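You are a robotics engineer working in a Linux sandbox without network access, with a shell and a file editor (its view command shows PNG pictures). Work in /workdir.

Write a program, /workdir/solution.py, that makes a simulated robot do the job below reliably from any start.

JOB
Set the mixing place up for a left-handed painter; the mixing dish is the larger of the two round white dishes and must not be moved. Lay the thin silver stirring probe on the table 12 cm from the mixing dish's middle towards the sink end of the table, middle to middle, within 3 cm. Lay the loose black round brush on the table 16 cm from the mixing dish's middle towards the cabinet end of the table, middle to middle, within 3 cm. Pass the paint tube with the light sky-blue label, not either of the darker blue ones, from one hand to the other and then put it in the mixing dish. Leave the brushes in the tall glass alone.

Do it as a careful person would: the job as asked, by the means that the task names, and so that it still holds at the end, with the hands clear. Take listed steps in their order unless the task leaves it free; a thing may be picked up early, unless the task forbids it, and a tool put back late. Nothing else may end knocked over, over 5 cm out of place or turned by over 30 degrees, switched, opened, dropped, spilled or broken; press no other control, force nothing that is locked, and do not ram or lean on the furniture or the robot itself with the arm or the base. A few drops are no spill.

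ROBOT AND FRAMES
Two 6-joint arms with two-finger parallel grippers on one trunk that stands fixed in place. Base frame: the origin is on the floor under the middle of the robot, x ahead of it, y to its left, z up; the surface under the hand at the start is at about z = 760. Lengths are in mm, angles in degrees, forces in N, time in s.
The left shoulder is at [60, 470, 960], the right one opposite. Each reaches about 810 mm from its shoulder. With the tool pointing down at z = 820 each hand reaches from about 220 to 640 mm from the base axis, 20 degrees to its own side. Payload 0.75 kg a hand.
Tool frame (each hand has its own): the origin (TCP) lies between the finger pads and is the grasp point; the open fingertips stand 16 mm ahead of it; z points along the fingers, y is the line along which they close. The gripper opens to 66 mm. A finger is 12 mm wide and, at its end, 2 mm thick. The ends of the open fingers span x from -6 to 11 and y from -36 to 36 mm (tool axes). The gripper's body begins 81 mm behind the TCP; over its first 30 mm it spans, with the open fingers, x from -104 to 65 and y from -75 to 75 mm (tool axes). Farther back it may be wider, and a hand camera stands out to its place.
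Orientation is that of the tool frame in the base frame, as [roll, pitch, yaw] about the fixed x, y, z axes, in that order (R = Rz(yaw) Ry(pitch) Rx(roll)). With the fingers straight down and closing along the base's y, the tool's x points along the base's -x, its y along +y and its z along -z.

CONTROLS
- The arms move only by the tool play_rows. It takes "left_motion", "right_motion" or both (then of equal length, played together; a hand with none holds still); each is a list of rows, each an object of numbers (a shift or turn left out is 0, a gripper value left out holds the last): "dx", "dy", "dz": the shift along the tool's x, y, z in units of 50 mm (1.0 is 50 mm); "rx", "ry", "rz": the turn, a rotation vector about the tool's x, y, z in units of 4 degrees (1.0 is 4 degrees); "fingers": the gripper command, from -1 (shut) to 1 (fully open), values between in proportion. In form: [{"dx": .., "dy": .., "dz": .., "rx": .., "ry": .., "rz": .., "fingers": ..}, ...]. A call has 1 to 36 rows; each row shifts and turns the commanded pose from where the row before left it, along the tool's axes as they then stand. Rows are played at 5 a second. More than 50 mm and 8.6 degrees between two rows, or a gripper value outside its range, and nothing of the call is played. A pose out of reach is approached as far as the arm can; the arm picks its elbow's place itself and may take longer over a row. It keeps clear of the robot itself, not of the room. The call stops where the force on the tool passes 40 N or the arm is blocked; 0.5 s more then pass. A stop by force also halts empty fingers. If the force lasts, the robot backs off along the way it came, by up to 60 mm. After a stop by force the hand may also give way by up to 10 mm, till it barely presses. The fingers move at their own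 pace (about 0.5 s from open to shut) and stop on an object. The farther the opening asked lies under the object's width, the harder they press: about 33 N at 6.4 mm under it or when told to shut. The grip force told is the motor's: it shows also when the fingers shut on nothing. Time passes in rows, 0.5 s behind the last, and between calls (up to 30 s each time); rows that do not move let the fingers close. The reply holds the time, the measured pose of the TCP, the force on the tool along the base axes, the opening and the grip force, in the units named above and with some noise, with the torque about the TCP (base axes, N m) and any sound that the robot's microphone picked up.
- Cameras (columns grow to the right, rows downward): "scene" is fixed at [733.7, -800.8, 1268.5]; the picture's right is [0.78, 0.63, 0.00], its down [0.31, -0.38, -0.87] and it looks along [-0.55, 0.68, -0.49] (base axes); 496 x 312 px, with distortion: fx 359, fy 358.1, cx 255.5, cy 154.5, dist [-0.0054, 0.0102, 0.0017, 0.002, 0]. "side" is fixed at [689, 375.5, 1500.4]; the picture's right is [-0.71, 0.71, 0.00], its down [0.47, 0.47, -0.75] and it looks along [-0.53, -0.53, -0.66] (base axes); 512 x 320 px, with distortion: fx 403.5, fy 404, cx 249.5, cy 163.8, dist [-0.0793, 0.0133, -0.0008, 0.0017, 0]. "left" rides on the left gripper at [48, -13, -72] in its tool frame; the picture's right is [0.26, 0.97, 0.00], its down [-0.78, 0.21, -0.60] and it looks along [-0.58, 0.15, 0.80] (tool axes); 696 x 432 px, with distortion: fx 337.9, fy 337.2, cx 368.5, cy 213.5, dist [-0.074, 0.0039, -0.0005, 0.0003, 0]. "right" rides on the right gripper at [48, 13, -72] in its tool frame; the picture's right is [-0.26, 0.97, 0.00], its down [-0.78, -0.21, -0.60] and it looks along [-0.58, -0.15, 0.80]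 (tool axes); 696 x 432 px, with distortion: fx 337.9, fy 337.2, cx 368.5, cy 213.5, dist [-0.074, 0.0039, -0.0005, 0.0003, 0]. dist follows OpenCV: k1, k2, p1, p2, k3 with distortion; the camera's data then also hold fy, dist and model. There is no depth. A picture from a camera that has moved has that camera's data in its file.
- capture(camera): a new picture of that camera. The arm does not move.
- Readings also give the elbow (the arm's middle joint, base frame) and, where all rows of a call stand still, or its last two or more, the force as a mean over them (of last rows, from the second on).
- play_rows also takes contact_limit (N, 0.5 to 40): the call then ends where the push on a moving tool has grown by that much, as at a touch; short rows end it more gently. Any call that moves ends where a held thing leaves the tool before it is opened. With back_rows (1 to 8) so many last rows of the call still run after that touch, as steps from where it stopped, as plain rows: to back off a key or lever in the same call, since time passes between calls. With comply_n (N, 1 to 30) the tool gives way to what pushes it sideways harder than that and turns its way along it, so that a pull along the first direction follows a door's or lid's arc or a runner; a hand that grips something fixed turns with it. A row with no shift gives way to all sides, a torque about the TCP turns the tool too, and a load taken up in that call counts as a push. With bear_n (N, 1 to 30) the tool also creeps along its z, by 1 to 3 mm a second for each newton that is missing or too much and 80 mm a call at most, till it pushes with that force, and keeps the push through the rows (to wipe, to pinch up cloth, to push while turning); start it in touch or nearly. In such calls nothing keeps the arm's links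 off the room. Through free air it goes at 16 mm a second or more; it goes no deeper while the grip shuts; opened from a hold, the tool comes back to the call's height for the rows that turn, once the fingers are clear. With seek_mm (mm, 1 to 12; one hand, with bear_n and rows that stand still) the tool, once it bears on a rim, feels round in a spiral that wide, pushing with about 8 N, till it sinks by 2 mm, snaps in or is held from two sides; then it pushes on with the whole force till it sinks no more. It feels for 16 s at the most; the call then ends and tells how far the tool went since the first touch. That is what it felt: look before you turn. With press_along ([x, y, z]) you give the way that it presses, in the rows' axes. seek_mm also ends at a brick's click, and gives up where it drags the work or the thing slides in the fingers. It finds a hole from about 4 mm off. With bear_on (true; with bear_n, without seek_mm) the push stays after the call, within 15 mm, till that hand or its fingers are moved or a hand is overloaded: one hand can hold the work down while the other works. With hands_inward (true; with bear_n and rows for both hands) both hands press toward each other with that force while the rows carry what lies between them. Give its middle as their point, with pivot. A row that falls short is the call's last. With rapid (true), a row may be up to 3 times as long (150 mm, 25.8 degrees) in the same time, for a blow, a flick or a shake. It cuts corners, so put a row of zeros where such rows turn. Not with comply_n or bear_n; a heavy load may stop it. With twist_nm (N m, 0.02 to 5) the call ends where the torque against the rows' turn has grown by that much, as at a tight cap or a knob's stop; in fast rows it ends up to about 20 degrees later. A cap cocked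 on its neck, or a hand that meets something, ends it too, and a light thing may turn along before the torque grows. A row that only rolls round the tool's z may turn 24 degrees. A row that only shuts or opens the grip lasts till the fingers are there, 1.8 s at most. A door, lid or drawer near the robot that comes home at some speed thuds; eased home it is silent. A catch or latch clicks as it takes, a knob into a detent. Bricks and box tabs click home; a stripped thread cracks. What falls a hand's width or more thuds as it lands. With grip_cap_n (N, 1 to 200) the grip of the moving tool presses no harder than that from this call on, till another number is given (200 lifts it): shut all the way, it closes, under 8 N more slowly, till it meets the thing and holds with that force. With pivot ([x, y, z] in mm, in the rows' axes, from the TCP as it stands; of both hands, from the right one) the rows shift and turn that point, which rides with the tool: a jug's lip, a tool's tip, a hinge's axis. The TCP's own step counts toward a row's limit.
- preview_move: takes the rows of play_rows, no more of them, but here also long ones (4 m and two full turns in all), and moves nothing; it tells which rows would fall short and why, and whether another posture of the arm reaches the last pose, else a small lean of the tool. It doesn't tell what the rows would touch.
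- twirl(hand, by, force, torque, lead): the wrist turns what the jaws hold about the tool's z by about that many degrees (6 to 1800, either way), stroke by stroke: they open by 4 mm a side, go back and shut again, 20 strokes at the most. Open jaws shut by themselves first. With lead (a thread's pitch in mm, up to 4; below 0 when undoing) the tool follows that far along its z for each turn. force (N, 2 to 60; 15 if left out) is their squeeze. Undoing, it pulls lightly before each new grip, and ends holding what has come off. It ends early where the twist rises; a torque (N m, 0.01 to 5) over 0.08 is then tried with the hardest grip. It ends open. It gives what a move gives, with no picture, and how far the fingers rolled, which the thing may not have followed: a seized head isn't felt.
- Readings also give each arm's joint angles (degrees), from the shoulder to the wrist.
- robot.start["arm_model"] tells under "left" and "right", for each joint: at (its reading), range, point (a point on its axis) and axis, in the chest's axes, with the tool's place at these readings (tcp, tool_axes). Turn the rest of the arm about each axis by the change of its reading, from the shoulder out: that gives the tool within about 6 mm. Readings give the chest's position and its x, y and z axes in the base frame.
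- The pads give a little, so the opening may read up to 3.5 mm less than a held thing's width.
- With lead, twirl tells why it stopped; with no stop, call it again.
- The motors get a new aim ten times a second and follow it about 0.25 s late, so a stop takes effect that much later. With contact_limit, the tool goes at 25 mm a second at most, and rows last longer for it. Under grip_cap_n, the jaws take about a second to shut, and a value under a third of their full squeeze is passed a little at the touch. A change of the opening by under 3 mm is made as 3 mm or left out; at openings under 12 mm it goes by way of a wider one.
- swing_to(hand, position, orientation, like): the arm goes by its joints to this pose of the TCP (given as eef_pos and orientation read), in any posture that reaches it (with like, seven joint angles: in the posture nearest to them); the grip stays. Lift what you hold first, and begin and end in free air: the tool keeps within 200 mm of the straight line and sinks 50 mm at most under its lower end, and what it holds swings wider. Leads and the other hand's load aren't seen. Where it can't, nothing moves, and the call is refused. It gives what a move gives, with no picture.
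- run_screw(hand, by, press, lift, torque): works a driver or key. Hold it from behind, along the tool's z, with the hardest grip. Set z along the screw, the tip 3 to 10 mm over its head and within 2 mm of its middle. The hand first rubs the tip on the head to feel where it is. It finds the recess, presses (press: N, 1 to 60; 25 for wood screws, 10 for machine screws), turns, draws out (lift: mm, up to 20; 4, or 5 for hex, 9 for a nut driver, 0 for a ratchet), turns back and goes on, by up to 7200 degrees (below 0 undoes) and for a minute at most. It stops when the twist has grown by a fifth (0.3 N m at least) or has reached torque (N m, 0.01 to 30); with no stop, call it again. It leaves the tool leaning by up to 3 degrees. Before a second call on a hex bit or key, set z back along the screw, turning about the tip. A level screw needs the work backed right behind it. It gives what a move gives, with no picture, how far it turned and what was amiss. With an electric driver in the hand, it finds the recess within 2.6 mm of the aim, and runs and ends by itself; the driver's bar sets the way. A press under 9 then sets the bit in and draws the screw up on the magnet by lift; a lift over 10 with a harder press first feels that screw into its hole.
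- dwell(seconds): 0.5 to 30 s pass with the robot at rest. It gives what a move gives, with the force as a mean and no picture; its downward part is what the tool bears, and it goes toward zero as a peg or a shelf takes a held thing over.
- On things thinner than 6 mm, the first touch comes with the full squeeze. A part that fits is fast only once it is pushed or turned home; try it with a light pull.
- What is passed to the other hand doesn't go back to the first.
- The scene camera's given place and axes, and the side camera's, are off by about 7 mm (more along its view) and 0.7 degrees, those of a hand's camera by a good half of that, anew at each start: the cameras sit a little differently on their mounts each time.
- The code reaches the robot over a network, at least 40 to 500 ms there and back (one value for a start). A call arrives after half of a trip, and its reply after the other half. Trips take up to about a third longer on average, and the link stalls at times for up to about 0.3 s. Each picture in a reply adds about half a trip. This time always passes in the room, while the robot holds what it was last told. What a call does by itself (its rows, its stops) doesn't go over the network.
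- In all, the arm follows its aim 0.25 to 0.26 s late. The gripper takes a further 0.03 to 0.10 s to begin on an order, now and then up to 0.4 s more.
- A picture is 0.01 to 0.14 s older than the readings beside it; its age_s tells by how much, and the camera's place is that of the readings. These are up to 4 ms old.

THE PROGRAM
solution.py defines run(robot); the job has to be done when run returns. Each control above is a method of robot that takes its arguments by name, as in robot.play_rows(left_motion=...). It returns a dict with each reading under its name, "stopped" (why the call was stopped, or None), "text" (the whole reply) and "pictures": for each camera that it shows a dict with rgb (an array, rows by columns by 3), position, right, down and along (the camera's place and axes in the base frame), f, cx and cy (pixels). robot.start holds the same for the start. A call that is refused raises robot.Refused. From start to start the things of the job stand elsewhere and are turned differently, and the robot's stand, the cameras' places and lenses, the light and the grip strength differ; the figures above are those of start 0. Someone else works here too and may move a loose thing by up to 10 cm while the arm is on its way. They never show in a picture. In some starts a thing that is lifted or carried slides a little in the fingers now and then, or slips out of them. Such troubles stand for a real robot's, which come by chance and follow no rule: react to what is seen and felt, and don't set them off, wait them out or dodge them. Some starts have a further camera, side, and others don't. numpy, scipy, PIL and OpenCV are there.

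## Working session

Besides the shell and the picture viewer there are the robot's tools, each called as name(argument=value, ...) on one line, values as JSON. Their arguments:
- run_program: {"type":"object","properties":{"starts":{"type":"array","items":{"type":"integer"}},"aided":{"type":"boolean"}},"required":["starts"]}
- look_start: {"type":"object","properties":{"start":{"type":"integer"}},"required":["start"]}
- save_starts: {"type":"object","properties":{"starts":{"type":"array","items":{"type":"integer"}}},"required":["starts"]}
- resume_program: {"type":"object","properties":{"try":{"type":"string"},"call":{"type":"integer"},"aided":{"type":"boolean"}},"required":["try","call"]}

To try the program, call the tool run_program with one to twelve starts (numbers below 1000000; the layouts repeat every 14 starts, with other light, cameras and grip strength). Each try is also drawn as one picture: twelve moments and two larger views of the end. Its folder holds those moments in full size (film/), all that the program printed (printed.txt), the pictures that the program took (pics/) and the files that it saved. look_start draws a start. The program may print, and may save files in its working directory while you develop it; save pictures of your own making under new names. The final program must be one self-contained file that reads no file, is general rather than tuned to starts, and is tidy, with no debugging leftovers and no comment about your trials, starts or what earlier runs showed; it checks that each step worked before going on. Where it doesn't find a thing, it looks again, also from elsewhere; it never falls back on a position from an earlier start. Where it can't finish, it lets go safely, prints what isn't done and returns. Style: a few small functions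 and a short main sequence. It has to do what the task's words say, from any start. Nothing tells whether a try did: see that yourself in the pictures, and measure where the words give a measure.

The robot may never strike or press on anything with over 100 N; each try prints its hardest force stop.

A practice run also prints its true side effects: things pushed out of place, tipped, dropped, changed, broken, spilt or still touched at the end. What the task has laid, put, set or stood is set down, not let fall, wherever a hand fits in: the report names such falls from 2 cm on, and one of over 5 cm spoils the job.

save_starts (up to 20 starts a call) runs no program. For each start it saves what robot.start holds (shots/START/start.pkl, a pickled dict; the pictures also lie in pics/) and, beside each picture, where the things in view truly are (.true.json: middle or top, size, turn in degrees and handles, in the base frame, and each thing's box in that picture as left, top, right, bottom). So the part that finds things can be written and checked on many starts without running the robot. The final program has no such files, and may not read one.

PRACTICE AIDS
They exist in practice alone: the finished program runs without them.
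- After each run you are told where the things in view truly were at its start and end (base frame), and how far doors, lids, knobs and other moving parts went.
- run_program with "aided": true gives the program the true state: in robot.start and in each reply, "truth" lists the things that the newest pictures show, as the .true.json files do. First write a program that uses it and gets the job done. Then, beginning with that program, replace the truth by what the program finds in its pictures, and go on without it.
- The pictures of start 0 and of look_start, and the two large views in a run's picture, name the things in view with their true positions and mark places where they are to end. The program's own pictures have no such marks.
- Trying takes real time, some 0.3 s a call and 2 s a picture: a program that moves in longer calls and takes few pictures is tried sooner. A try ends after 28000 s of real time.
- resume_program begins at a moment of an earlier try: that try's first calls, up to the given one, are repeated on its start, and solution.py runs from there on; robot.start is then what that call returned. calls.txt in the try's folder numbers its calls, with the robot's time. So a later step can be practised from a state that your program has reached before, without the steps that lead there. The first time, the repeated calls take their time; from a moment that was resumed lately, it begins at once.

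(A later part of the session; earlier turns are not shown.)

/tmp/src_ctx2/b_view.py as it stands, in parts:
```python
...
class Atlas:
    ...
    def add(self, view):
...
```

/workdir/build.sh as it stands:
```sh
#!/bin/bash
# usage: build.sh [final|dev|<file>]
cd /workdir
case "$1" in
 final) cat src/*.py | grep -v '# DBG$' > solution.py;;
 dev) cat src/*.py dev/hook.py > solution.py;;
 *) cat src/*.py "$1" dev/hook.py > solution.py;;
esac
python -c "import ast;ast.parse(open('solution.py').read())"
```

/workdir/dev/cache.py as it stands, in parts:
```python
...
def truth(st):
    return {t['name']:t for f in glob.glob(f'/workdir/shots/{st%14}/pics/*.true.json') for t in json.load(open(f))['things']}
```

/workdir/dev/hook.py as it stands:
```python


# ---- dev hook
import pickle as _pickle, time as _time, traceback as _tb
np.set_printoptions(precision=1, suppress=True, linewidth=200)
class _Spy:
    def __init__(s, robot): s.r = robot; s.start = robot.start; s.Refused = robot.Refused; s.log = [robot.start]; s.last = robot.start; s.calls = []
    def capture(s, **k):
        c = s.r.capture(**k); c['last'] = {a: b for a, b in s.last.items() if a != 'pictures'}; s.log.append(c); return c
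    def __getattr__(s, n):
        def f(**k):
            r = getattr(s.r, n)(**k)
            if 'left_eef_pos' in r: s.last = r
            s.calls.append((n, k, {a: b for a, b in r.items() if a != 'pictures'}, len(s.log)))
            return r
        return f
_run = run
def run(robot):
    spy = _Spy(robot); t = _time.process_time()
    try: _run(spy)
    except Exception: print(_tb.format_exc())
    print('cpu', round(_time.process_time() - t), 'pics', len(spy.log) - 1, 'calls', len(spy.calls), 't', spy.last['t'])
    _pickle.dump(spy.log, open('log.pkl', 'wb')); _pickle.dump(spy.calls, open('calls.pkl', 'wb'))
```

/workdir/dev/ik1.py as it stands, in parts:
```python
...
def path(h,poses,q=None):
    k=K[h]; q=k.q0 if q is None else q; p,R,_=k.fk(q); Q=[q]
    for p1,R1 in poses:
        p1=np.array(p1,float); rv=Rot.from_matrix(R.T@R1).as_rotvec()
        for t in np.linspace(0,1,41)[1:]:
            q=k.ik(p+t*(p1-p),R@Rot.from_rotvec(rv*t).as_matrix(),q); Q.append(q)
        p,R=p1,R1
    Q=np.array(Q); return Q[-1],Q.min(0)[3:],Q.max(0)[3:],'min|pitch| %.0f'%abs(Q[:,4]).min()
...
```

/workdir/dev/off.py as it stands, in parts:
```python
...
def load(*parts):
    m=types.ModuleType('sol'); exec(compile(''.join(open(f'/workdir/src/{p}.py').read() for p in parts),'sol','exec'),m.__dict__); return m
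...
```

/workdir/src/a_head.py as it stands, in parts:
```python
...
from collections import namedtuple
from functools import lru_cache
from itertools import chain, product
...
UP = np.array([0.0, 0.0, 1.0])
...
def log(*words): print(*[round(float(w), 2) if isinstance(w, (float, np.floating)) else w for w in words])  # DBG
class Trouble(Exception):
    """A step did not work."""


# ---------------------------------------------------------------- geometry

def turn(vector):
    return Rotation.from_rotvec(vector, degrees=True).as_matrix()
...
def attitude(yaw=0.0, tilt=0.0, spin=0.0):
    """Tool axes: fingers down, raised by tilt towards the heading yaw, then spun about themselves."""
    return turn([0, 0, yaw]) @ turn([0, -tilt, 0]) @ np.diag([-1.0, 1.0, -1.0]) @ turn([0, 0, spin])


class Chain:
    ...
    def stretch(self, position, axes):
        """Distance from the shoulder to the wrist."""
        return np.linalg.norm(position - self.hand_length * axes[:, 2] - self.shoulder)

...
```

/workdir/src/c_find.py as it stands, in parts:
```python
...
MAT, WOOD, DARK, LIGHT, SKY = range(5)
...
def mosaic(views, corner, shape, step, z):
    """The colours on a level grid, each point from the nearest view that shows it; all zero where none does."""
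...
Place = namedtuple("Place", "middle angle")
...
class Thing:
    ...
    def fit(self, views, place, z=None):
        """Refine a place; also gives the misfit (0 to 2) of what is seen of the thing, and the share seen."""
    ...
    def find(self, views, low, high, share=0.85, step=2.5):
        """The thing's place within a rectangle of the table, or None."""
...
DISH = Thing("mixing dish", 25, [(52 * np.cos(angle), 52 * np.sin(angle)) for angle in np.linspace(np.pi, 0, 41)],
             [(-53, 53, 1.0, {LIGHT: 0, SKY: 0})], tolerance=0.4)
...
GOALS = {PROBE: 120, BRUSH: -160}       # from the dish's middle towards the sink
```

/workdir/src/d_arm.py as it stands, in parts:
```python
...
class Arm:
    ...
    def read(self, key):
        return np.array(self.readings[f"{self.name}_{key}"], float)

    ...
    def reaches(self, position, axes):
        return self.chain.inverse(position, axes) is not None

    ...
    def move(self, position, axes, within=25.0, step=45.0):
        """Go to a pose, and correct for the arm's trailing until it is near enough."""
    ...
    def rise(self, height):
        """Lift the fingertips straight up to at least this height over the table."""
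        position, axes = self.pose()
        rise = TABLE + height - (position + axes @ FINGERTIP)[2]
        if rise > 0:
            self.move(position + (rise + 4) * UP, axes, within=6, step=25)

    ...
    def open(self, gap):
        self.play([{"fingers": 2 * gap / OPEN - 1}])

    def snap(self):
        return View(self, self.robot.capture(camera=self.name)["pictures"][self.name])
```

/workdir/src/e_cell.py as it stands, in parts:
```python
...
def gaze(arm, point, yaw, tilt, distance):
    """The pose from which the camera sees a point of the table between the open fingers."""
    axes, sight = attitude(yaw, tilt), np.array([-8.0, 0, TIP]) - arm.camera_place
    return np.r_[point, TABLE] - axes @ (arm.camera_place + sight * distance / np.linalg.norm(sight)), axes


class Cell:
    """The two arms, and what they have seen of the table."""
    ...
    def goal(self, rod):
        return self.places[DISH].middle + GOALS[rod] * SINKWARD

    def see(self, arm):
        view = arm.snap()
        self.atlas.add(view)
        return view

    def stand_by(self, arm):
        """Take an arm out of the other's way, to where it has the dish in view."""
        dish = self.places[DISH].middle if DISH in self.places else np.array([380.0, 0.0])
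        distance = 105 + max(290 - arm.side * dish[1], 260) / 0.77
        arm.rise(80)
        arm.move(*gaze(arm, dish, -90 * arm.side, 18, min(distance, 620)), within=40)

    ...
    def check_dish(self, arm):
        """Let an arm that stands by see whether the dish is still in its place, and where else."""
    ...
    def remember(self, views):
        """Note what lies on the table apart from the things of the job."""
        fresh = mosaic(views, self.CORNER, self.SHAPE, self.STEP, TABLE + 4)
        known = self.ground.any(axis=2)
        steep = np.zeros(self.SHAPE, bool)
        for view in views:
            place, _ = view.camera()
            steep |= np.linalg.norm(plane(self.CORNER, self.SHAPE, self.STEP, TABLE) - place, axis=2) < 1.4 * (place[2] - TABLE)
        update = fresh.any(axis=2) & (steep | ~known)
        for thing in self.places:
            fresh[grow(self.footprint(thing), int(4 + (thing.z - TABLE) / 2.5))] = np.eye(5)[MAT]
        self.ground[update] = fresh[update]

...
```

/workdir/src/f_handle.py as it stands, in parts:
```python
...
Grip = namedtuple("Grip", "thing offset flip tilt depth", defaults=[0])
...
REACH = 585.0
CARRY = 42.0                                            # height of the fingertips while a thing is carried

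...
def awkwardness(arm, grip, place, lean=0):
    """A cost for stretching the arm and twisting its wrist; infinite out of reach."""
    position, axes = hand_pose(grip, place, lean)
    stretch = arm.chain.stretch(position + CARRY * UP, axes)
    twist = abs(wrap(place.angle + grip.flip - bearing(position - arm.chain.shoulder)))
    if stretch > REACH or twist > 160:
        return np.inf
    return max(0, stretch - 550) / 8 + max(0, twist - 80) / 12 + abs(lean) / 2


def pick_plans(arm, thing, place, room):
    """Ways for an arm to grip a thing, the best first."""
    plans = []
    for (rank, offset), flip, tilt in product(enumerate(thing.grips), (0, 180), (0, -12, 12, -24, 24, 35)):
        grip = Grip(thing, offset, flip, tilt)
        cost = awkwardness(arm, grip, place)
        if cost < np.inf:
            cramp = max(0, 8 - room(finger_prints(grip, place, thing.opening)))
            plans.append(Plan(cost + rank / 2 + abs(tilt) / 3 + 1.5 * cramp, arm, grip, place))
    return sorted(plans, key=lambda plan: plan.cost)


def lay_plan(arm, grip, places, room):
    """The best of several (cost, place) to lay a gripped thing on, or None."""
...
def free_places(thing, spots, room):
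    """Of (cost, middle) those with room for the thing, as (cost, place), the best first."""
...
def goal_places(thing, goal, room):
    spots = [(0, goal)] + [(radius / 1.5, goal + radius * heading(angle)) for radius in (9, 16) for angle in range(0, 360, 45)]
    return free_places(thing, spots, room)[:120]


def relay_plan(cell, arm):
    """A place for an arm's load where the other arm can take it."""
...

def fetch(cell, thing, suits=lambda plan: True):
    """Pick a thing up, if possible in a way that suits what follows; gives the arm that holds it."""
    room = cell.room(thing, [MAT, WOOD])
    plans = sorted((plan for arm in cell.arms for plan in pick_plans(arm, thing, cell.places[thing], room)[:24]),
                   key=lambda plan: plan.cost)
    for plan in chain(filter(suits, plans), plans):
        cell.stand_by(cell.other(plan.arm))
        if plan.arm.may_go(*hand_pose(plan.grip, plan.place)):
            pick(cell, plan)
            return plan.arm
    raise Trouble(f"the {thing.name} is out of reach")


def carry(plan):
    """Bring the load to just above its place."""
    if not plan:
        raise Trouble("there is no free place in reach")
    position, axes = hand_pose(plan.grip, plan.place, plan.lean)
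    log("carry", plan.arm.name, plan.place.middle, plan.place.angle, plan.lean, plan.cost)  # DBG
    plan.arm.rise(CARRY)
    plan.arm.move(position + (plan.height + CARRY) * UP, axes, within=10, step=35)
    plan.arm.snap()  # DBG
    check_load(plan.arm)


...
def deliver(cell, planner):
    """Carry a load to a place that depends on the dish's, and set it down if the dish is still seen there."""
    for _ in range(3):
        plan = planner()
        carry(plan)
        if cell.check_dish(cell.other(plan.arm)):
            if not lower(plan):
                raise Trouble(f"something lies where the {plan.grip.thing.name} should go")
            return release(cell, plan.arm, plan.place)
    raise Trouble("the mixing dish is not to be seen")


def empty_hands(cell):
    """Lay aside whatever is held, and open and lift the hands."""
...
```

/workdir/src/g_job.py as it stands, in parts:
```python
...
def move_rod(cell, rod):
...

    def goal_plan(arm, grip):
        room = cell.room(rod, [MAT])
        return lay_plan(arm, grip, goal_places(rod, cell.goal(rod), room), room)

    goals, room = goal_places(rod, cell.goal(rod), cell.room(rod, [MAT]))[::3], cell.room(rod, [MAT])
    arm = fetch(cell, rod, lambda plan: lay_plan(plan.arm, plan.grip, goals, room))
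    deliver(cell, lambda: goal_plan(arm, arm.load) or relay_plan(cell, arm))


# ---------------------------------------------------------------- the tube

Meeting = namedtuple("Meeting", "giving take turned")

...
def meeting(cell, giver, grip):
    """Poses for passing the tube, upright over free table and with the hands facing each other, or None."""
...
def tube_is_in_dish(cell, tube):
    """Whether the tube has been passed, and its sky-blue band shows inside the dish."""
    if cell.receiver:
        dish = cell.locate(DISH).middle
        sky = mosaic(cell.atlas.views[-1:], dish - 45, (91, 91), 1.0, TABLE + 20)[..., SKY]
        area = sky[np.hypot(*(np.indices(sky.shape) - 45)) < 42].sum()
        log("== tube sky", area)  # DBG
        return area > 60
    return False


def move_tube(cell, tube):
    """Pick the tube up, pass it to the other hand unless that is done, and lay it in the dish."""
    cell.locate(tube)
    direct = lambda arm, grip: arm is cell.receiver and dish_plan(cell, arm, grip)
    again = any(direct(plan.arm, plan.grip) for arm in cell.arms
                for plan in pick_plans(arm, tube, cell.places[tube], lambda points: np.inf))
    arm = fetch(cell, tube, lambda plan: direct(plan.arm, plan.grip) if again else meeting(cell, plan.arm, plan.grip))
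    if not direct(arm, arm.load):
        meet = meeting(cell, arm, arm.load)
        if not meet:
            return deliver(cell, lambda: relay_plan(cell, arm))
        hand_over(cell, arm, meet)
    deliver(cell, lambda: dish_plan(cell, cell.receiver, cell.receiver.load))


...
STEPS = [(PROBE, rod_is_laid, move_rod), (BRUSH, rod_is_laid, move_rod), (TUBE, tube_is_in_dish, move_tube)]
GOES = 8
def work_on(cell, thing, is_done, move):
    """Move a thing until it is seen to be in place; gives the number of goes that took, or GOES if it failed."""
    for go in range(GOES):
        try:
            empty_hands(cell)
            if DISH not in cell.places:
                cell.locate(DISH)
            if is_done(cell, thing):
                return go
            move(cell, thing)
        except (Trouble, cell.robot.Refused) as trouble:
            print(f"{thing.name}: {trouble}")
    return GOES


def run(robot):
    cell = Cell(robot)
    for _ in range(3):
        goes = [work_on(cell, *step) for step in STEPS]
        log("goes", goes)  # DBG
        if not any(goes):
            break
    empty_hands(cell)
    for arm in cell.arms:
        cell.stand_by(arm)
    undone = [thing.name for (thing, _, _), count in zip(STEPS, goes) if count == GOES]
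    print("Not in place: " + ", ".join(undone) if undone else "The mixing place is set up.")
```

View /workdir/view/sheet.png

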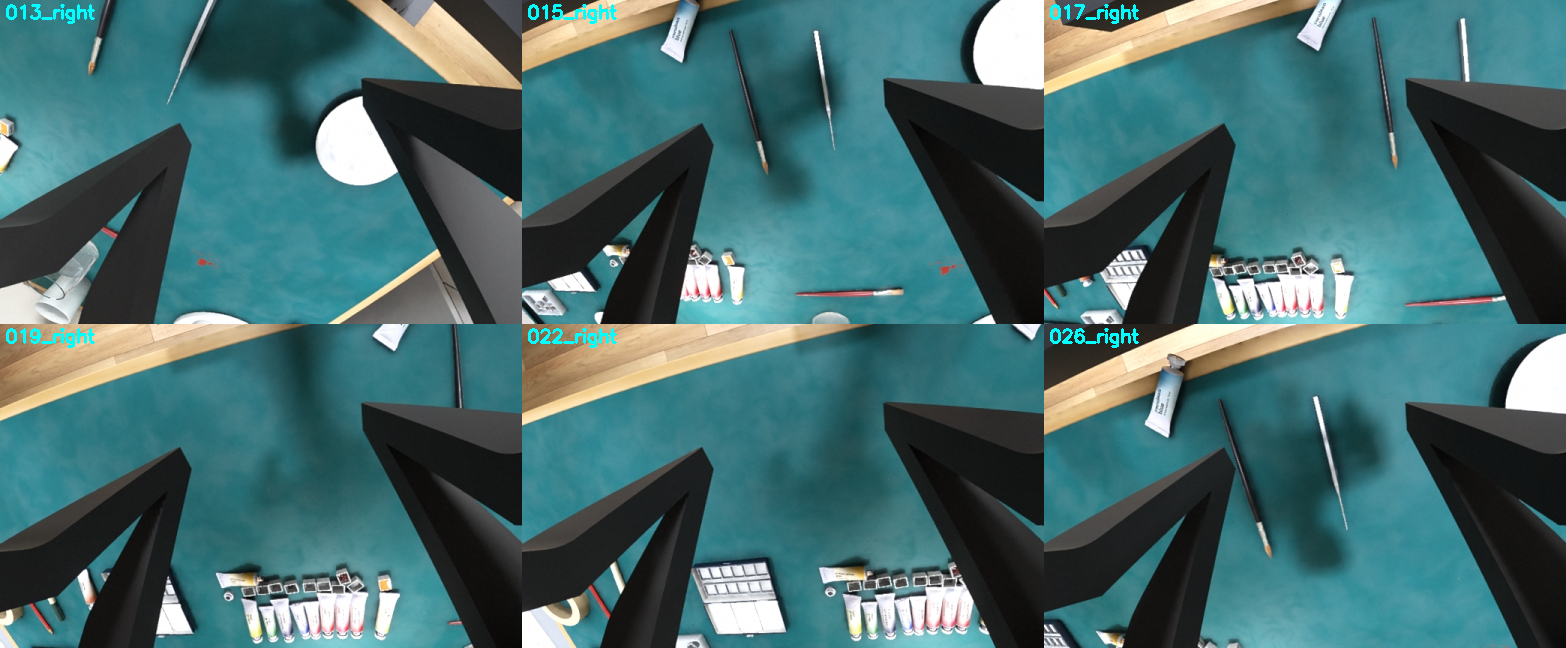

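```bash
cd /workdir && ls -l --time-style=full-iso runs/010_*/printed.txt runs/010_*/film.png | cut -c30-; sed -n 92,140p runs/010_start38/printed.txt | cut -c1-200; sed -n 222,246p runs/010_start35/printed.txt | cut -c1-200; cat src/e_cell.py | sed -n 1,112p
```

```text
873 1970-01-01 00:00:00.000000000 +0000 runs/010_start29/film.png
377 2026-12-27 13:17:14.359535413 +0000 runs/010_start29/printed.txt
115 1970-01-01 00:00:00.000000000 +0000 runs/010_start35/film.png
414 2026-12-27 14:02:41.879629415 +0000 runs/010_start35/printed.txt
767 1970-01-01 00:00:00.000000000 +0000 runs/010_start37/film.png
542 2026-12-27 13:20:18.811541770 +0000 runs/010_start37/printed.txt
432 1970-01-01 00:00:00.000000000 +0000 runs/010_start38/film.png
540 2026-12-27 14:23:15.639671936 +0000 runs/010_start38/printed.txt
locate round brush [ 334.  -280.1] 0.28 0.12 1.0
== rod round brush [  3.9 -12.2]
locate sky-blue tube [ 226.7 -331.3] 137.4 0.23 1.0
preview [ 217.5 -322.9  776. ] right hand would fall short: row 3, 4 (row 3: the arm would meet the robot's body; short by 12.0 mm and 1.0 degrees; no clear posture reaches the last pose from here; it
pick right sky-blue tube (-18, 180, 0, 0) 0.5
close [-0.9  1.4] -1.0 0.1 0.58
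   approach right [ 1.4 -0.5 -0.7] [3.2 2.5 7.4]
   eased [ 1.3 -0.6 -1.1] [1.7 2.7 6.8]
gap 22.7 30.9
gap right 22.7
meeting 490 -50 0 12 25 (-18, 180, 0, 0)
gap right 22.7
held [492.3 -49.3 923.5] [0.  0.2 1. ]
   approach left [0.5 0.1 1. ] [-16.6  13.7   3.5]
   eased [ 0.5 -0.2  1.1] [-10.8   8.7   2.7]
gap left 17.9
gap left 17.9
carry left [ 330.1 -107.9] -244.95 0 0.0
gap left 17.9
dish right [ 332.  -109.8] 0.25 1.0
stopped left stopped in row 6 (left hand): the force on the tool changed by as much as was asked; the commanded pose now lies on the row's line, as far along as the tool got [323.2 -95.7 796.1]
   approach left [-0.7 -1.   8.1] [-1.8  3.3  0.3]
   approach left [ 0.2 -2.6  9. ] [ 1.7 -4.9  3.8]
   eased [ 0.1 -2.2  8.7] [ 1.6 -4.4  0.7]
sky-blue tube: something lies where the sky-blue tube should go
carry left [400. -30.] 165 0 10.56
gap left 17.9
   approach left [1.6 0.9 4.3] [-6.2  9.7 10.5]
   eased [1.6 0.9 4.3] [-1.9  5.3  4.4]
locate mixing dish [ 332.8 -108.6] 1.54 0.03 1.0
== tube sky 0.0
locate sky-blue tube [403.5 -31.4] 161.75 0.37 1.0
  find (array([403.6, -31.4]), 162) [(0.37, 1.0), (0.7, 1.0), (1.02, 1.0), (1.01, 1.0), (1.0, 1.0), (1.02, 1.0)]
pick left sky-blue tube (16, 180, 12, 0) 6.14
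close [-1.1  0.5] -2.36 0.38 0.94
   approach left [-1.2  0.5 -0.5] [ 2.  -5.1  4.2]
   eased [-1.1  0.6 -0.7] [ 4.1 -8.   5.8]
gap 18.5 29.9
gap left 18.5
carry left [ 332.8 -108.6] -274.75 -7 8.9
gap left 18.5
dish right [ 332.  -110.2] 0.19 1.0
   approach left [-0.6 -2.2  4.2] [1.  0.3 8. ]
   eased [-0.6 -2.   4.1] [ 1.  -2.4  4. ]
locate mixing dish [ 338.  -108.8] 19.49 0.09 1.0
== tube sky 320.28
goes [8, 0, 2]
mount left [ 4.1  2.7 -0.7]
mount right [-6.7 -0.2  7.3]
locate round brush [ 460.8 -244.3] 0.0 0.18 1.0
== rod round brush [-1.7 -3.5]
locate sky-blue tube [ 256.1 -382.9] 169.63 0.16 1.0
pick right sky-blue tube (-18, 180, 0, 0) 0.5
close [-1.2  0.4] -0.43 0.11 0.69
   approach right [-0.3  2.2 -0.8] [ 2.6  0.4 15.2]
   eased [-0.3  2.1 -0.9] [ 1.4 -0.4 13.9]
gap 22.2 32.6
gap right 22.2
meeting 330 -90 0 24 39 (-18, 180, 0, 0)
gap right 22.2
held [332.8 -91.5 925.2] [0.  0.4 0.9]
   approach left [ 1.5 -0.1 -0.4] [-8.2 13.9  3.5]
   eased [ 1.6 -0.5 -0.4] [-6.   8.7  3.1]
gap left 18.5
gap left 18.5
carry left [462.6 -80.8] -233.84 0 0.0
gap left 18.2
dish right [461.4 -84.6] 0.2 1.0
   approach left [-1.3  0.2 -2. ] [-7.5  9.4  5.8]
   eased [-1.3 -0.  -2.4] [-6.8  9.4  5.6]
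locate mixing dish [458.6 -79.2] 166.87 0.07 1.0
== tube sky 153.0
goes [8, 1, 1]
locate stirring probe [370.   -3.3] 0.49 0.09 1.0
# ---------------------------------------------------------------- looking

def gaze(arm, point, yaw, tilt, distance):
    """The pose from which the camera sees a point of the table between the open fingers."""
    axes, sight = attitude(yaw, tilt), np.array([-8.0, 0, TIP]) - arm.camera_place
    return np.r_[point, TABLE] - axes @ (arm.camera_place + sight * distance / np.linalg.norm(sight)), axes


class Cell:
    """The two arms, and what they have seen of the table."""

    SURVEY = {"left": [(300, 110, 960, 0, -15), (280, 0, 930, 0, -5), (290, 60, 960, -45, -10), (300, 160, 960, -60, -15)],
              "right": [(290, -90, 960, 45, -10), (310, -200, 1000, 0, -15), (320, -330, 1000, 0, -20),
                        (320, -460, 1000, 0, -20), (320, -590, 1000, 0, -20)]}
    CORNER, SHAPE, STEP = np.array([100.0, -850.0]), (330, 640), 2.0

    def __init__(self, robot):
        self.robot, self.atlas, readings = robot, Atlas(), dict(robot.start)
        self.left, self.right = self.arms = [Arm(robot, name, self.atlas, readings) for name in ("left", "right")]
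        self.places, self.ground = {}, np.zeros((*self.SHAPE, 5), np.float32)
        self.receiver = None        # the arm that the tube has been passed to

    def other(self, arm):
        return self.right if arm is self.left else self.left

    def nearer(self, point):
        return self.left if point[1] > 0 else self.right

    def goal(self, rod):
        return self.places[DISH].middle + GOALS[rod] * SINKWARD

    def see(self, arm):
        view = arm.snap()
        self.atlas.add(view)
        return view

    def stand_by(self, arm):
        """Take an arm out of the other's way, to where it has the dish in view."""
        dish = self.places[DISH].middle if DISH in self.places else np.array([380.0, 0.0])
        distance = 105 + max(290 - arm.side * dish[1], 260) / 0.77
        arm.rise(80)
        arm.move(*gaze(arm, dish, -90 * arm.side, 18, min(distance, 620)), within=40)

    def survey(self, shift=(0, 0, 0)):
        """Look over the whole work place with both hands."""
        views = []
        for arm in self.arms:
            if self.other(arm).pose()[0][1] * arm.side > -250:
                self.stand_by(self.other(arm))
            arm.rise(80)
            own = []
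            for *position, yaw, tilt in self.SURVEY[arm.name]:
                arm.move(np.add(position, shift), attitude(yaw, tilt), within=35)
                own.append(arm.snap())
            if arm.fingers is None and not calibrate_fingers(arm, own):
                arm.mount = np.zeros(3)
            log("mount", arm.name, arm.mount)  # DBG
            for view in own:
                self.atlas.add(view)
            views += own
        for thing in (DISH, PROBE, BRUSH, TUBE):
            place = thing.find(views, *WORKPLACE)
            log("survey", thing.name, place and (place.middle, round(place.angle)), [round(float(f.misfit), 2) for f in thing.fits if f.seen > .8])  # DBG
            if place:
                self.places[thing] = place
        self.remember(views)

    def look(self, arm, point, yaw):
        """A picture of a point of the table from close above, along a heading if the arm can do that."""
        outward = bearing(point - arm.chain.shoulder[:2])
        poses = [gaze(arm, point, *way, 270) for way in product((yaw, outward), (-20, -8, 5))]
        poses += [gaze(arm, point, outward, tilt, distance) for tilt, distance in ((15, 300), (25, 360), (30, 450))]
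        pose = next((pose for pose in poses if pose[0][0] > 190 and arm.chain.stretch(*pose) < 580), poses[-1])
        arm.rise(80)
        arm.move(*pose)
        return self.see(arm)

    def locate(self, thing):
        """Find a thing anew: where it was, then round about, then anywhere."""
        last, views = self.places.get(thing), []
        if last:
            arm = self.nearer(last.middle)
            self.stand_by(self.other(arm))
            outward = bearing(last.middle - arm.chain.shoulder[:2])
            yaw = outward if thing is DISH else outward + wrap(2 * (last.angle - outward)) / 2
            for shift in ((0, 0), (0, 90), (0, -90), (-90, 0), (90, 0)):
                views.append(self.look(arm, np.clip(last.middle + shift, *WORKPLACE), yaw))
                place, misfit, seen = thing.fit(views, last)
                log("locate", thing.name, place.middle, place.angle, misfit, seen)  # DBG
                if misfit > thing.tolerance / 2 or seen < 0.85:
                    place = thing.find(views, last.middle - 150, last.middle + 150)
                    log("  find", place and (place.middle, round(place.angle)), [(round(float(f.misfit), 2), round(float(f.seen), 2)) for f in thing.fits])  # DBG
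                if place:
                    self.places[thing] = place
                    self.remember(views)
                    return place
            del self.places[thing]
        for shift in ((0, 0, 0), (30, -50, -30)):
            self.survey(shift)
            if thing in self.places:
                return self.places[thing]
        raise Trouble(f"the {thing.name} is not to be seen")

    def check_dish(self, arm):
        """Let an arm that stands by see whether the dish is still in its place, and where else."""
        last = self.places[DISH]
        for _ in range(2):
            self.stand_by(arm)
            views = [self.see(arm)]
            place, misfit, seen = DISH.fit(views, self.places[DISH])
            log("dish", arm.name, place.middle, misfit, seen)  # DBG
            if misfit < DISH.tolerance and seen > 0.6:
```

```bash
cd /workdir && cat > /tmp/edit.py <<'E'
def sub(p,*pairs):
    s=open(p).read()
    for a,b in pairs:
        assert a in s,(p,a)
        s=s.replace(a,b)
    open(p,'w').write(s)
def between(p,a,b,new):
    s=open(p).read(); i=s.index(a); j=s.index(b,i) if b else len(s); open(p,'w').write(s[:i]+new+s[j:])
E
cat > /tmp/e2.py <<'E'
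exec(open('/tmp/edit.py').read())
sub('src/a_head.py',('''    """A step did not work."""
''','''    """A step did not work."""


class Lost(Trouble):
    """A thing is nowhere to be seen."""
'''))
sub('src/e_cell.py',
('''(310, -200, 1000, 0, -15), (320, -330, 1000, 0, -20),
                        (320, -460, 1000, 0, -20), (320, -590, 1000, 0, -20)]}''','''(310, -200, 1000, 0, -22), (315, -330, 1000, 0, -27),
                        (315, -460, 1000, 0, -27), (315, -590, 1000, 0, -27)]}'''),
('''                arm.move(np.add(position, shift), attitude(yaw, tilt), within=35)
                own.append(arm.snap())
''','''                pose = np.add(position, shift), attitude(yaw, tilt)
                if arm.reaches(*pose):
                    arm.move(*pose, within=35)
                    own.append(arm.snap())
'''),
('''        poses = [gaze(arm, point, *way, 270) for way in product((yaw, outward), (-20, -8, 5))]
        poses += [gaze(arm, point, outward, tilt, distance) for tilt, distance in ((15, 300), (25, 360), (30, 450))]
        pose = next((pose for pose in poses if pose[0][0] > 190 and arm.chain.stretch(*pose) < 580), poses[-1])
        arm.rise(80)
        arm.move(*pose)
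        return self.see(arm)
''','''        ways = [*product((yaw, outward), (-20, -8, 5, -32), [270]), (outward, 15, 300), (outward, 25, 360), (outward, 30, 450)]
        for pose in (gaze(arm, point, *way) for way in ways):
            if pose[0][0] > 200 and arm.chain.stretch(*pose) < 580 and arm.reaches(*pose):
                arm.rise(80)
                arm.move(*pose)
                break
        return self.see(arm)
'''),
("(30, -50, -30)","(50, 60, -20)"),
("raise Trouble(f\"the {thing.name} is not to be seen\")","raise Lost(f\"the {thing.name} is not to be seen\")"),
('''        self.receiver = None        # the arm that the tube has been passed to
''','''        self.latest = []            # the views in which a thing was last found
        self.receiver = None        # the arm that the tube has been passed to
'''),
('''        fresh = mosaic(views, self.CORNER''','''        self.latest = views
        fresh = mosaic(views, self.CORNER'''))
between('src/e_cell.py','    def check_dish','    # -----','''    def dish_stays(self, arm):
        """Let an arm that stands by look at the dish; false if that shows it in another place."""
        last = self.places[DISH]
        self.stand_by(arm)
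        views = [self.see(arm)]
        place, misfit, seen = DISH.fit(views, last)
        log("dish", arm.name, place.middle, misfit, seen)  # DBG
        if misfit > DISH.tolerance or seen < 0.6:
            place = DISH.find(views, last.middle - 150, last.middle + 150, share=0.5) or last
        self.places[DISH] = place
        return np.linalg.norm(place.middle - last.middle) < 8

''')
sub('src/f_handle.py',
('''CARRY = 42.0                                            # height of the fingertips while a thing is carried''',
 '''CARRY = 70.0            # height of the fingertips on the way; clears the dish even when the arm sags
HOVER = 33.0'''),
("stretch = arm.chain.stretch(position + CARRY * UP, axes)","stretch = arm.chain.stretch(position + 45 * UP, axes)"),
('''    plan.arm.move(position + (plan.height + CARRY) * UP, axes, within=10, step=35)
''','''    plan.arm.move(position + (CARRY + 5) * UP, axes, within=15, step=35)
    plan.arm.move(position + (plan.height + HOVER) * UP, axes, within=8, step=25)
'''),
("cell.check_dish(","cell.dish_stays("),
('raise Trouble("the mixing dish is not to be seen")','raise Trouble("the mixing dish does not stay in one place")'),
('''    plans = []
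    for entry in free_places(thing, [(far(spot), spot) for spot in spots], room):''','''    plans = []
    for entry in free_places(thing, [(far(spot) + max(0, 330 - spot[0]) / 10, spot) for spot in spots], room):'''),
("def fetch(cell, thing, suits=lambda plan: True):","def fetch(cell, thing, suits=lambda arm, grip: True):"),
("chain(filter(suits, plans), plans)","chain((plan for plan in plans if suits(plan.arm, plan.grip)), plans)"))
between('src/g_job.py','    def goal_plan','# ------','''    def goal_plan(arm, grip):
        """Only the arm on the goal's side of the dish lays a rod there."""
        if arm.side * GOALS[rod] > 0:
            room = cell.room(rod, [MAT])
            return lay_plan(arm, grip, goal_places(rod, cell.goal(rod), room), room)
        return None

    arm = fetch(cell, rod, lambda arm, grip: (plan := goal_plan(arm, grip)) and plan.cost < 25)
    deliver(cell, lambda: goal_plan(arm, arm.load) or relay_plan(cell, arm))


''')
sub('src/g_job.py',
("mosaic(cell.atlas.views[-1:],","mosaic(cell.latest,"),
('''    arm = fetch(cell, tube, lambda plan: direct(plan.arm, plan.grip) if again else meeting(cell, plan.arm, plan.grip))''',
'''    arm = fetch(cell, tube, direct if again else partial(meeting, cell))'''),
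('''        except (Trouble, cell.robot.Refused) as trouble:
            print(f"{thing.name}: {trouble}")
''','''        except (Trouble, cell.robot.Refused) as trouble:
            print(f"{thing.name}: {trouble}")
            if isinstance(trouble, Lost):
                break
'''))
between('src/g_job.py','def run(robot)',None,'''def run(robot):
    cell, failed = Cell(robot), []
    for _ in range(3):
        goes = {step[0]: work_on(cell, *step) for step in STEPS if step[0] not in failed}
        log("goes", list(goes.values()))  # DBG
        failed += [thing for thing, count in goes.items() if count == GOES]
        if not any(goes.values()):
            break
    try:
        empty_hands(cell)
        for arm in cell.arms:
            cell.stand_by(arm)
    except (Trouble, robot.Refused) as trouble:
        print(f"The hands are not clear: {trouble}")
    print("Not in place: " + ", ".join(thing.name for thing in failed) if failed else "The mixing place is set up.")
''')
sub('src/a_head.py',("import lru_cache","import lru_cache, partial"))
E
python /tmp/e2.py && cat > dev/t8.py <<'E'
import sys; sys.path.insert(0,'/workdir/dev')
from cache import *
S=load('a_head','b_view','c_find','d_arm','e_cell','f_handle','g_job')
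class R: pass
for st in range(14):
    r=R(); r.start=pickle.load(open(f'shots/{st}/start.pkl','rb')); c=S.Cell(r); T=truth(st)
    c.ground[:215,:,0]=1; c.ground[:52]=0
    d=np.array(T['mixing dish']['centre'][:2]); c.places[S.DISH]=S.Place(d,0)
    for th,n,o in((S.PROBE,'stirring probe',0),(S.BRUSH,'round brush',0),(S.TUBE,'cerulean blue tube',90)):
        c.places[th]=S.Place(np.array(T[n]['centre'][:2]),T[n]['yaw']+o)
    t0=time.time()
    pl=[p for a in c.arms for p in S.pick_plans(a,S.PROBE,c.places[S.PROBE],c.room(S.PROBE,[0,1]))[:1]]
    c.right.load=S.Grip(S.PROBE,-10,0,0); p=S.relay_plan(c,c.right)
    t1=time.time(); room=c.room(S.PROBE,[0]); g=S.lay_plan(c.left,c.right.load,S.goal_places(S.PROBE,c.goal(S.PROBE),room),room)
    print(st,d,[(q.arm.name,round(q.cost,1),q.grip[1:4]) for q in pl],'relay',p.place,round(p.cost,1),round(t1-t0,1),'goal',g.place,g.lean,round(g.cost,1),round(time.time()-t1,2))
for a in c.arms:
    for sh in((0,0,0),(50,60,-20)): print(a.name,[a.reaches(np.add(p[:3],sh),S.attitude(*p[3:])) for p in c.SURVEY[a.name]])
E
python dev/t8.py
```

```text
0 [326. -37.] [('right', 0.0, (-10, 0, 0))] relay Place(middle=array([290.,  40.]), angle=0) 11.8 1.5 goal Place(middle=array([326.,  83.]), angle=0) 0 0.0 0.12
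1 [429. -56.] [('right', 0.0, (-10, 0, 0))] relay Place(middle=array([330.,   0.]), angle=15) 1.5 1.1 goal Place(middle=array([429.,  64.]), angle=0) 0 0.0 0.13
2 [321.   8.] [('right', 0.0, (-10, 0, 0))] relay Place(middle=array([310., -80.]), angle=-15) 23.9 1.4 goal Place(middle=array([321., 128.]), angle=0) 0 0.0 0.15
3 [416. -44.] [('right', 0.0, (-10, 0, 0))] relay Place(middle=array([330.,   0.]), angle=30) 3.8 1.6 goal Place(middle=array([416.,  76.]), angle=0) 0 0.0 0.15
4 [476.  36.] [('right', 0.0, (-10, 0, 0))] relay Place(middle=array([330.,   0.]), angle=0) 0.0 1.4 goal Place(middle=array([476., 156.]), angle=-60) 0 11.5 0.13
5 [411. -99.] [('right', 1.5, (-34, 0, 0))] relay Place(middle=array([330.,   0.]), angle=0) 0.0 1.5 goal Place(middle=array([411.,  21.]), angle=0) 0 2.4 0.16
6 [365.  30.] [('right', 0.0, (-10, 0, 0))] relay Place(middle=array([290., -20.]), angle=-30) 8.2 1.3 goal Place(middle=array([365., 150.]), angle=0) 0 0.0 0.1
7 [464. -80.] [('right', 0.0, (-10, 0, 0))] relay Place(middle=array([330.,   0.]), angle=0) 0.0 1.1 goal Place(middle=array([455.,  40.]), angle=-45) 0 14.4 0.1
8 [374.  24.] [('right', 0.0, (-10, 0, 0))] relay Place(middle=array([290., -20.]), angle=-30) 8.6 1.0 goal Place(middle=array([374., 144.]), angle=0) 0 0.0 0.11
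9 [371. -80.] [('right', 0.0, (-10, 0, 0))] relay Place(middle=array([330.,   0.]), angle=0) 1.4 1.1 goal Place(middle=array([371.,  40.]), angle=0) 0 0.0 0.11
10 [315.  18.] [('right', 0.0, (-10, 0, 0))] relay Place(middle=array([290., -60.]), angle=-15) 20.2 1.1 goal Place(middle=array([315., 138.]), angle=0) 0 0.0 0.1
11 [435.  69.] [('right', 0.0, (-10, 0, 0))] relay Place(middle=array([330.,   0.]), angle=-15) 1.5 1.0 goal Place(middle=array([435., 189.]), angle=0) 0 0.0 0.1
12 [418.  53.] [('right', 0.0, (-10, 0, 0))] relay Place(middle=array([310., -20.]), angle=0) 3.4 1.4 goal Place(middle=array([418., 173.]), angle=0) 0 0.0 0.14
13 [468.  -2.] [('right', 0.0, (-10, 0, 0))] relay Place(middle=array([310.,   0.]), angle=0) 2.0 1.2 goal Place(middle=array([468., 118.]), angle=-45) 0 9.8 0.14
left [True, True, True, True]
left [True, True, True, True]
right [True, True, True, True, True]
right [True, True, True, True, True]
```

```bash
cd /workdir && cat > /tmp/e2.py <<'E'
exec(open('/tmp/edit.py').read())
sub('src/g_job.py',("fetch(cell, rod, lambda arm, grip: (plan := goal_plan(arm, grip)) and plan.cost < 25)","fetch(cell, rod, goal_plan)"))
sub('src/f_handle.py',("if suits(plan.arm, plan.grip)), plans)","if plan.cost < 30 and suits(plan.arm, plan.grip)), plans)"))
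sub('dev/hook.py',("_run = run\n","""_lines = []
def log(*words): _lines.append(' '.join(str(round(float(w), 2) if isinstance(w, (float, np.floating)) else w) for w in words))
_print = print
def print(*words): _print(*words); log('>>>', *words)
_run = run
"""),("    _pickle.dump(spy.log,","    open('log.txt', 'w').write('\\n'.join(_lines) + '\\n')\n    _pickle.dump(spy.log,"))
E
python /tmp/e2.py; ./build.sh dev; df -h /workdir | tail -1; du -sh runs; rm runs/010_start3[58]/log.pkl
```

```text
/dev/vda        252G  2.8G   79G   4% /
1.3G	runs
```

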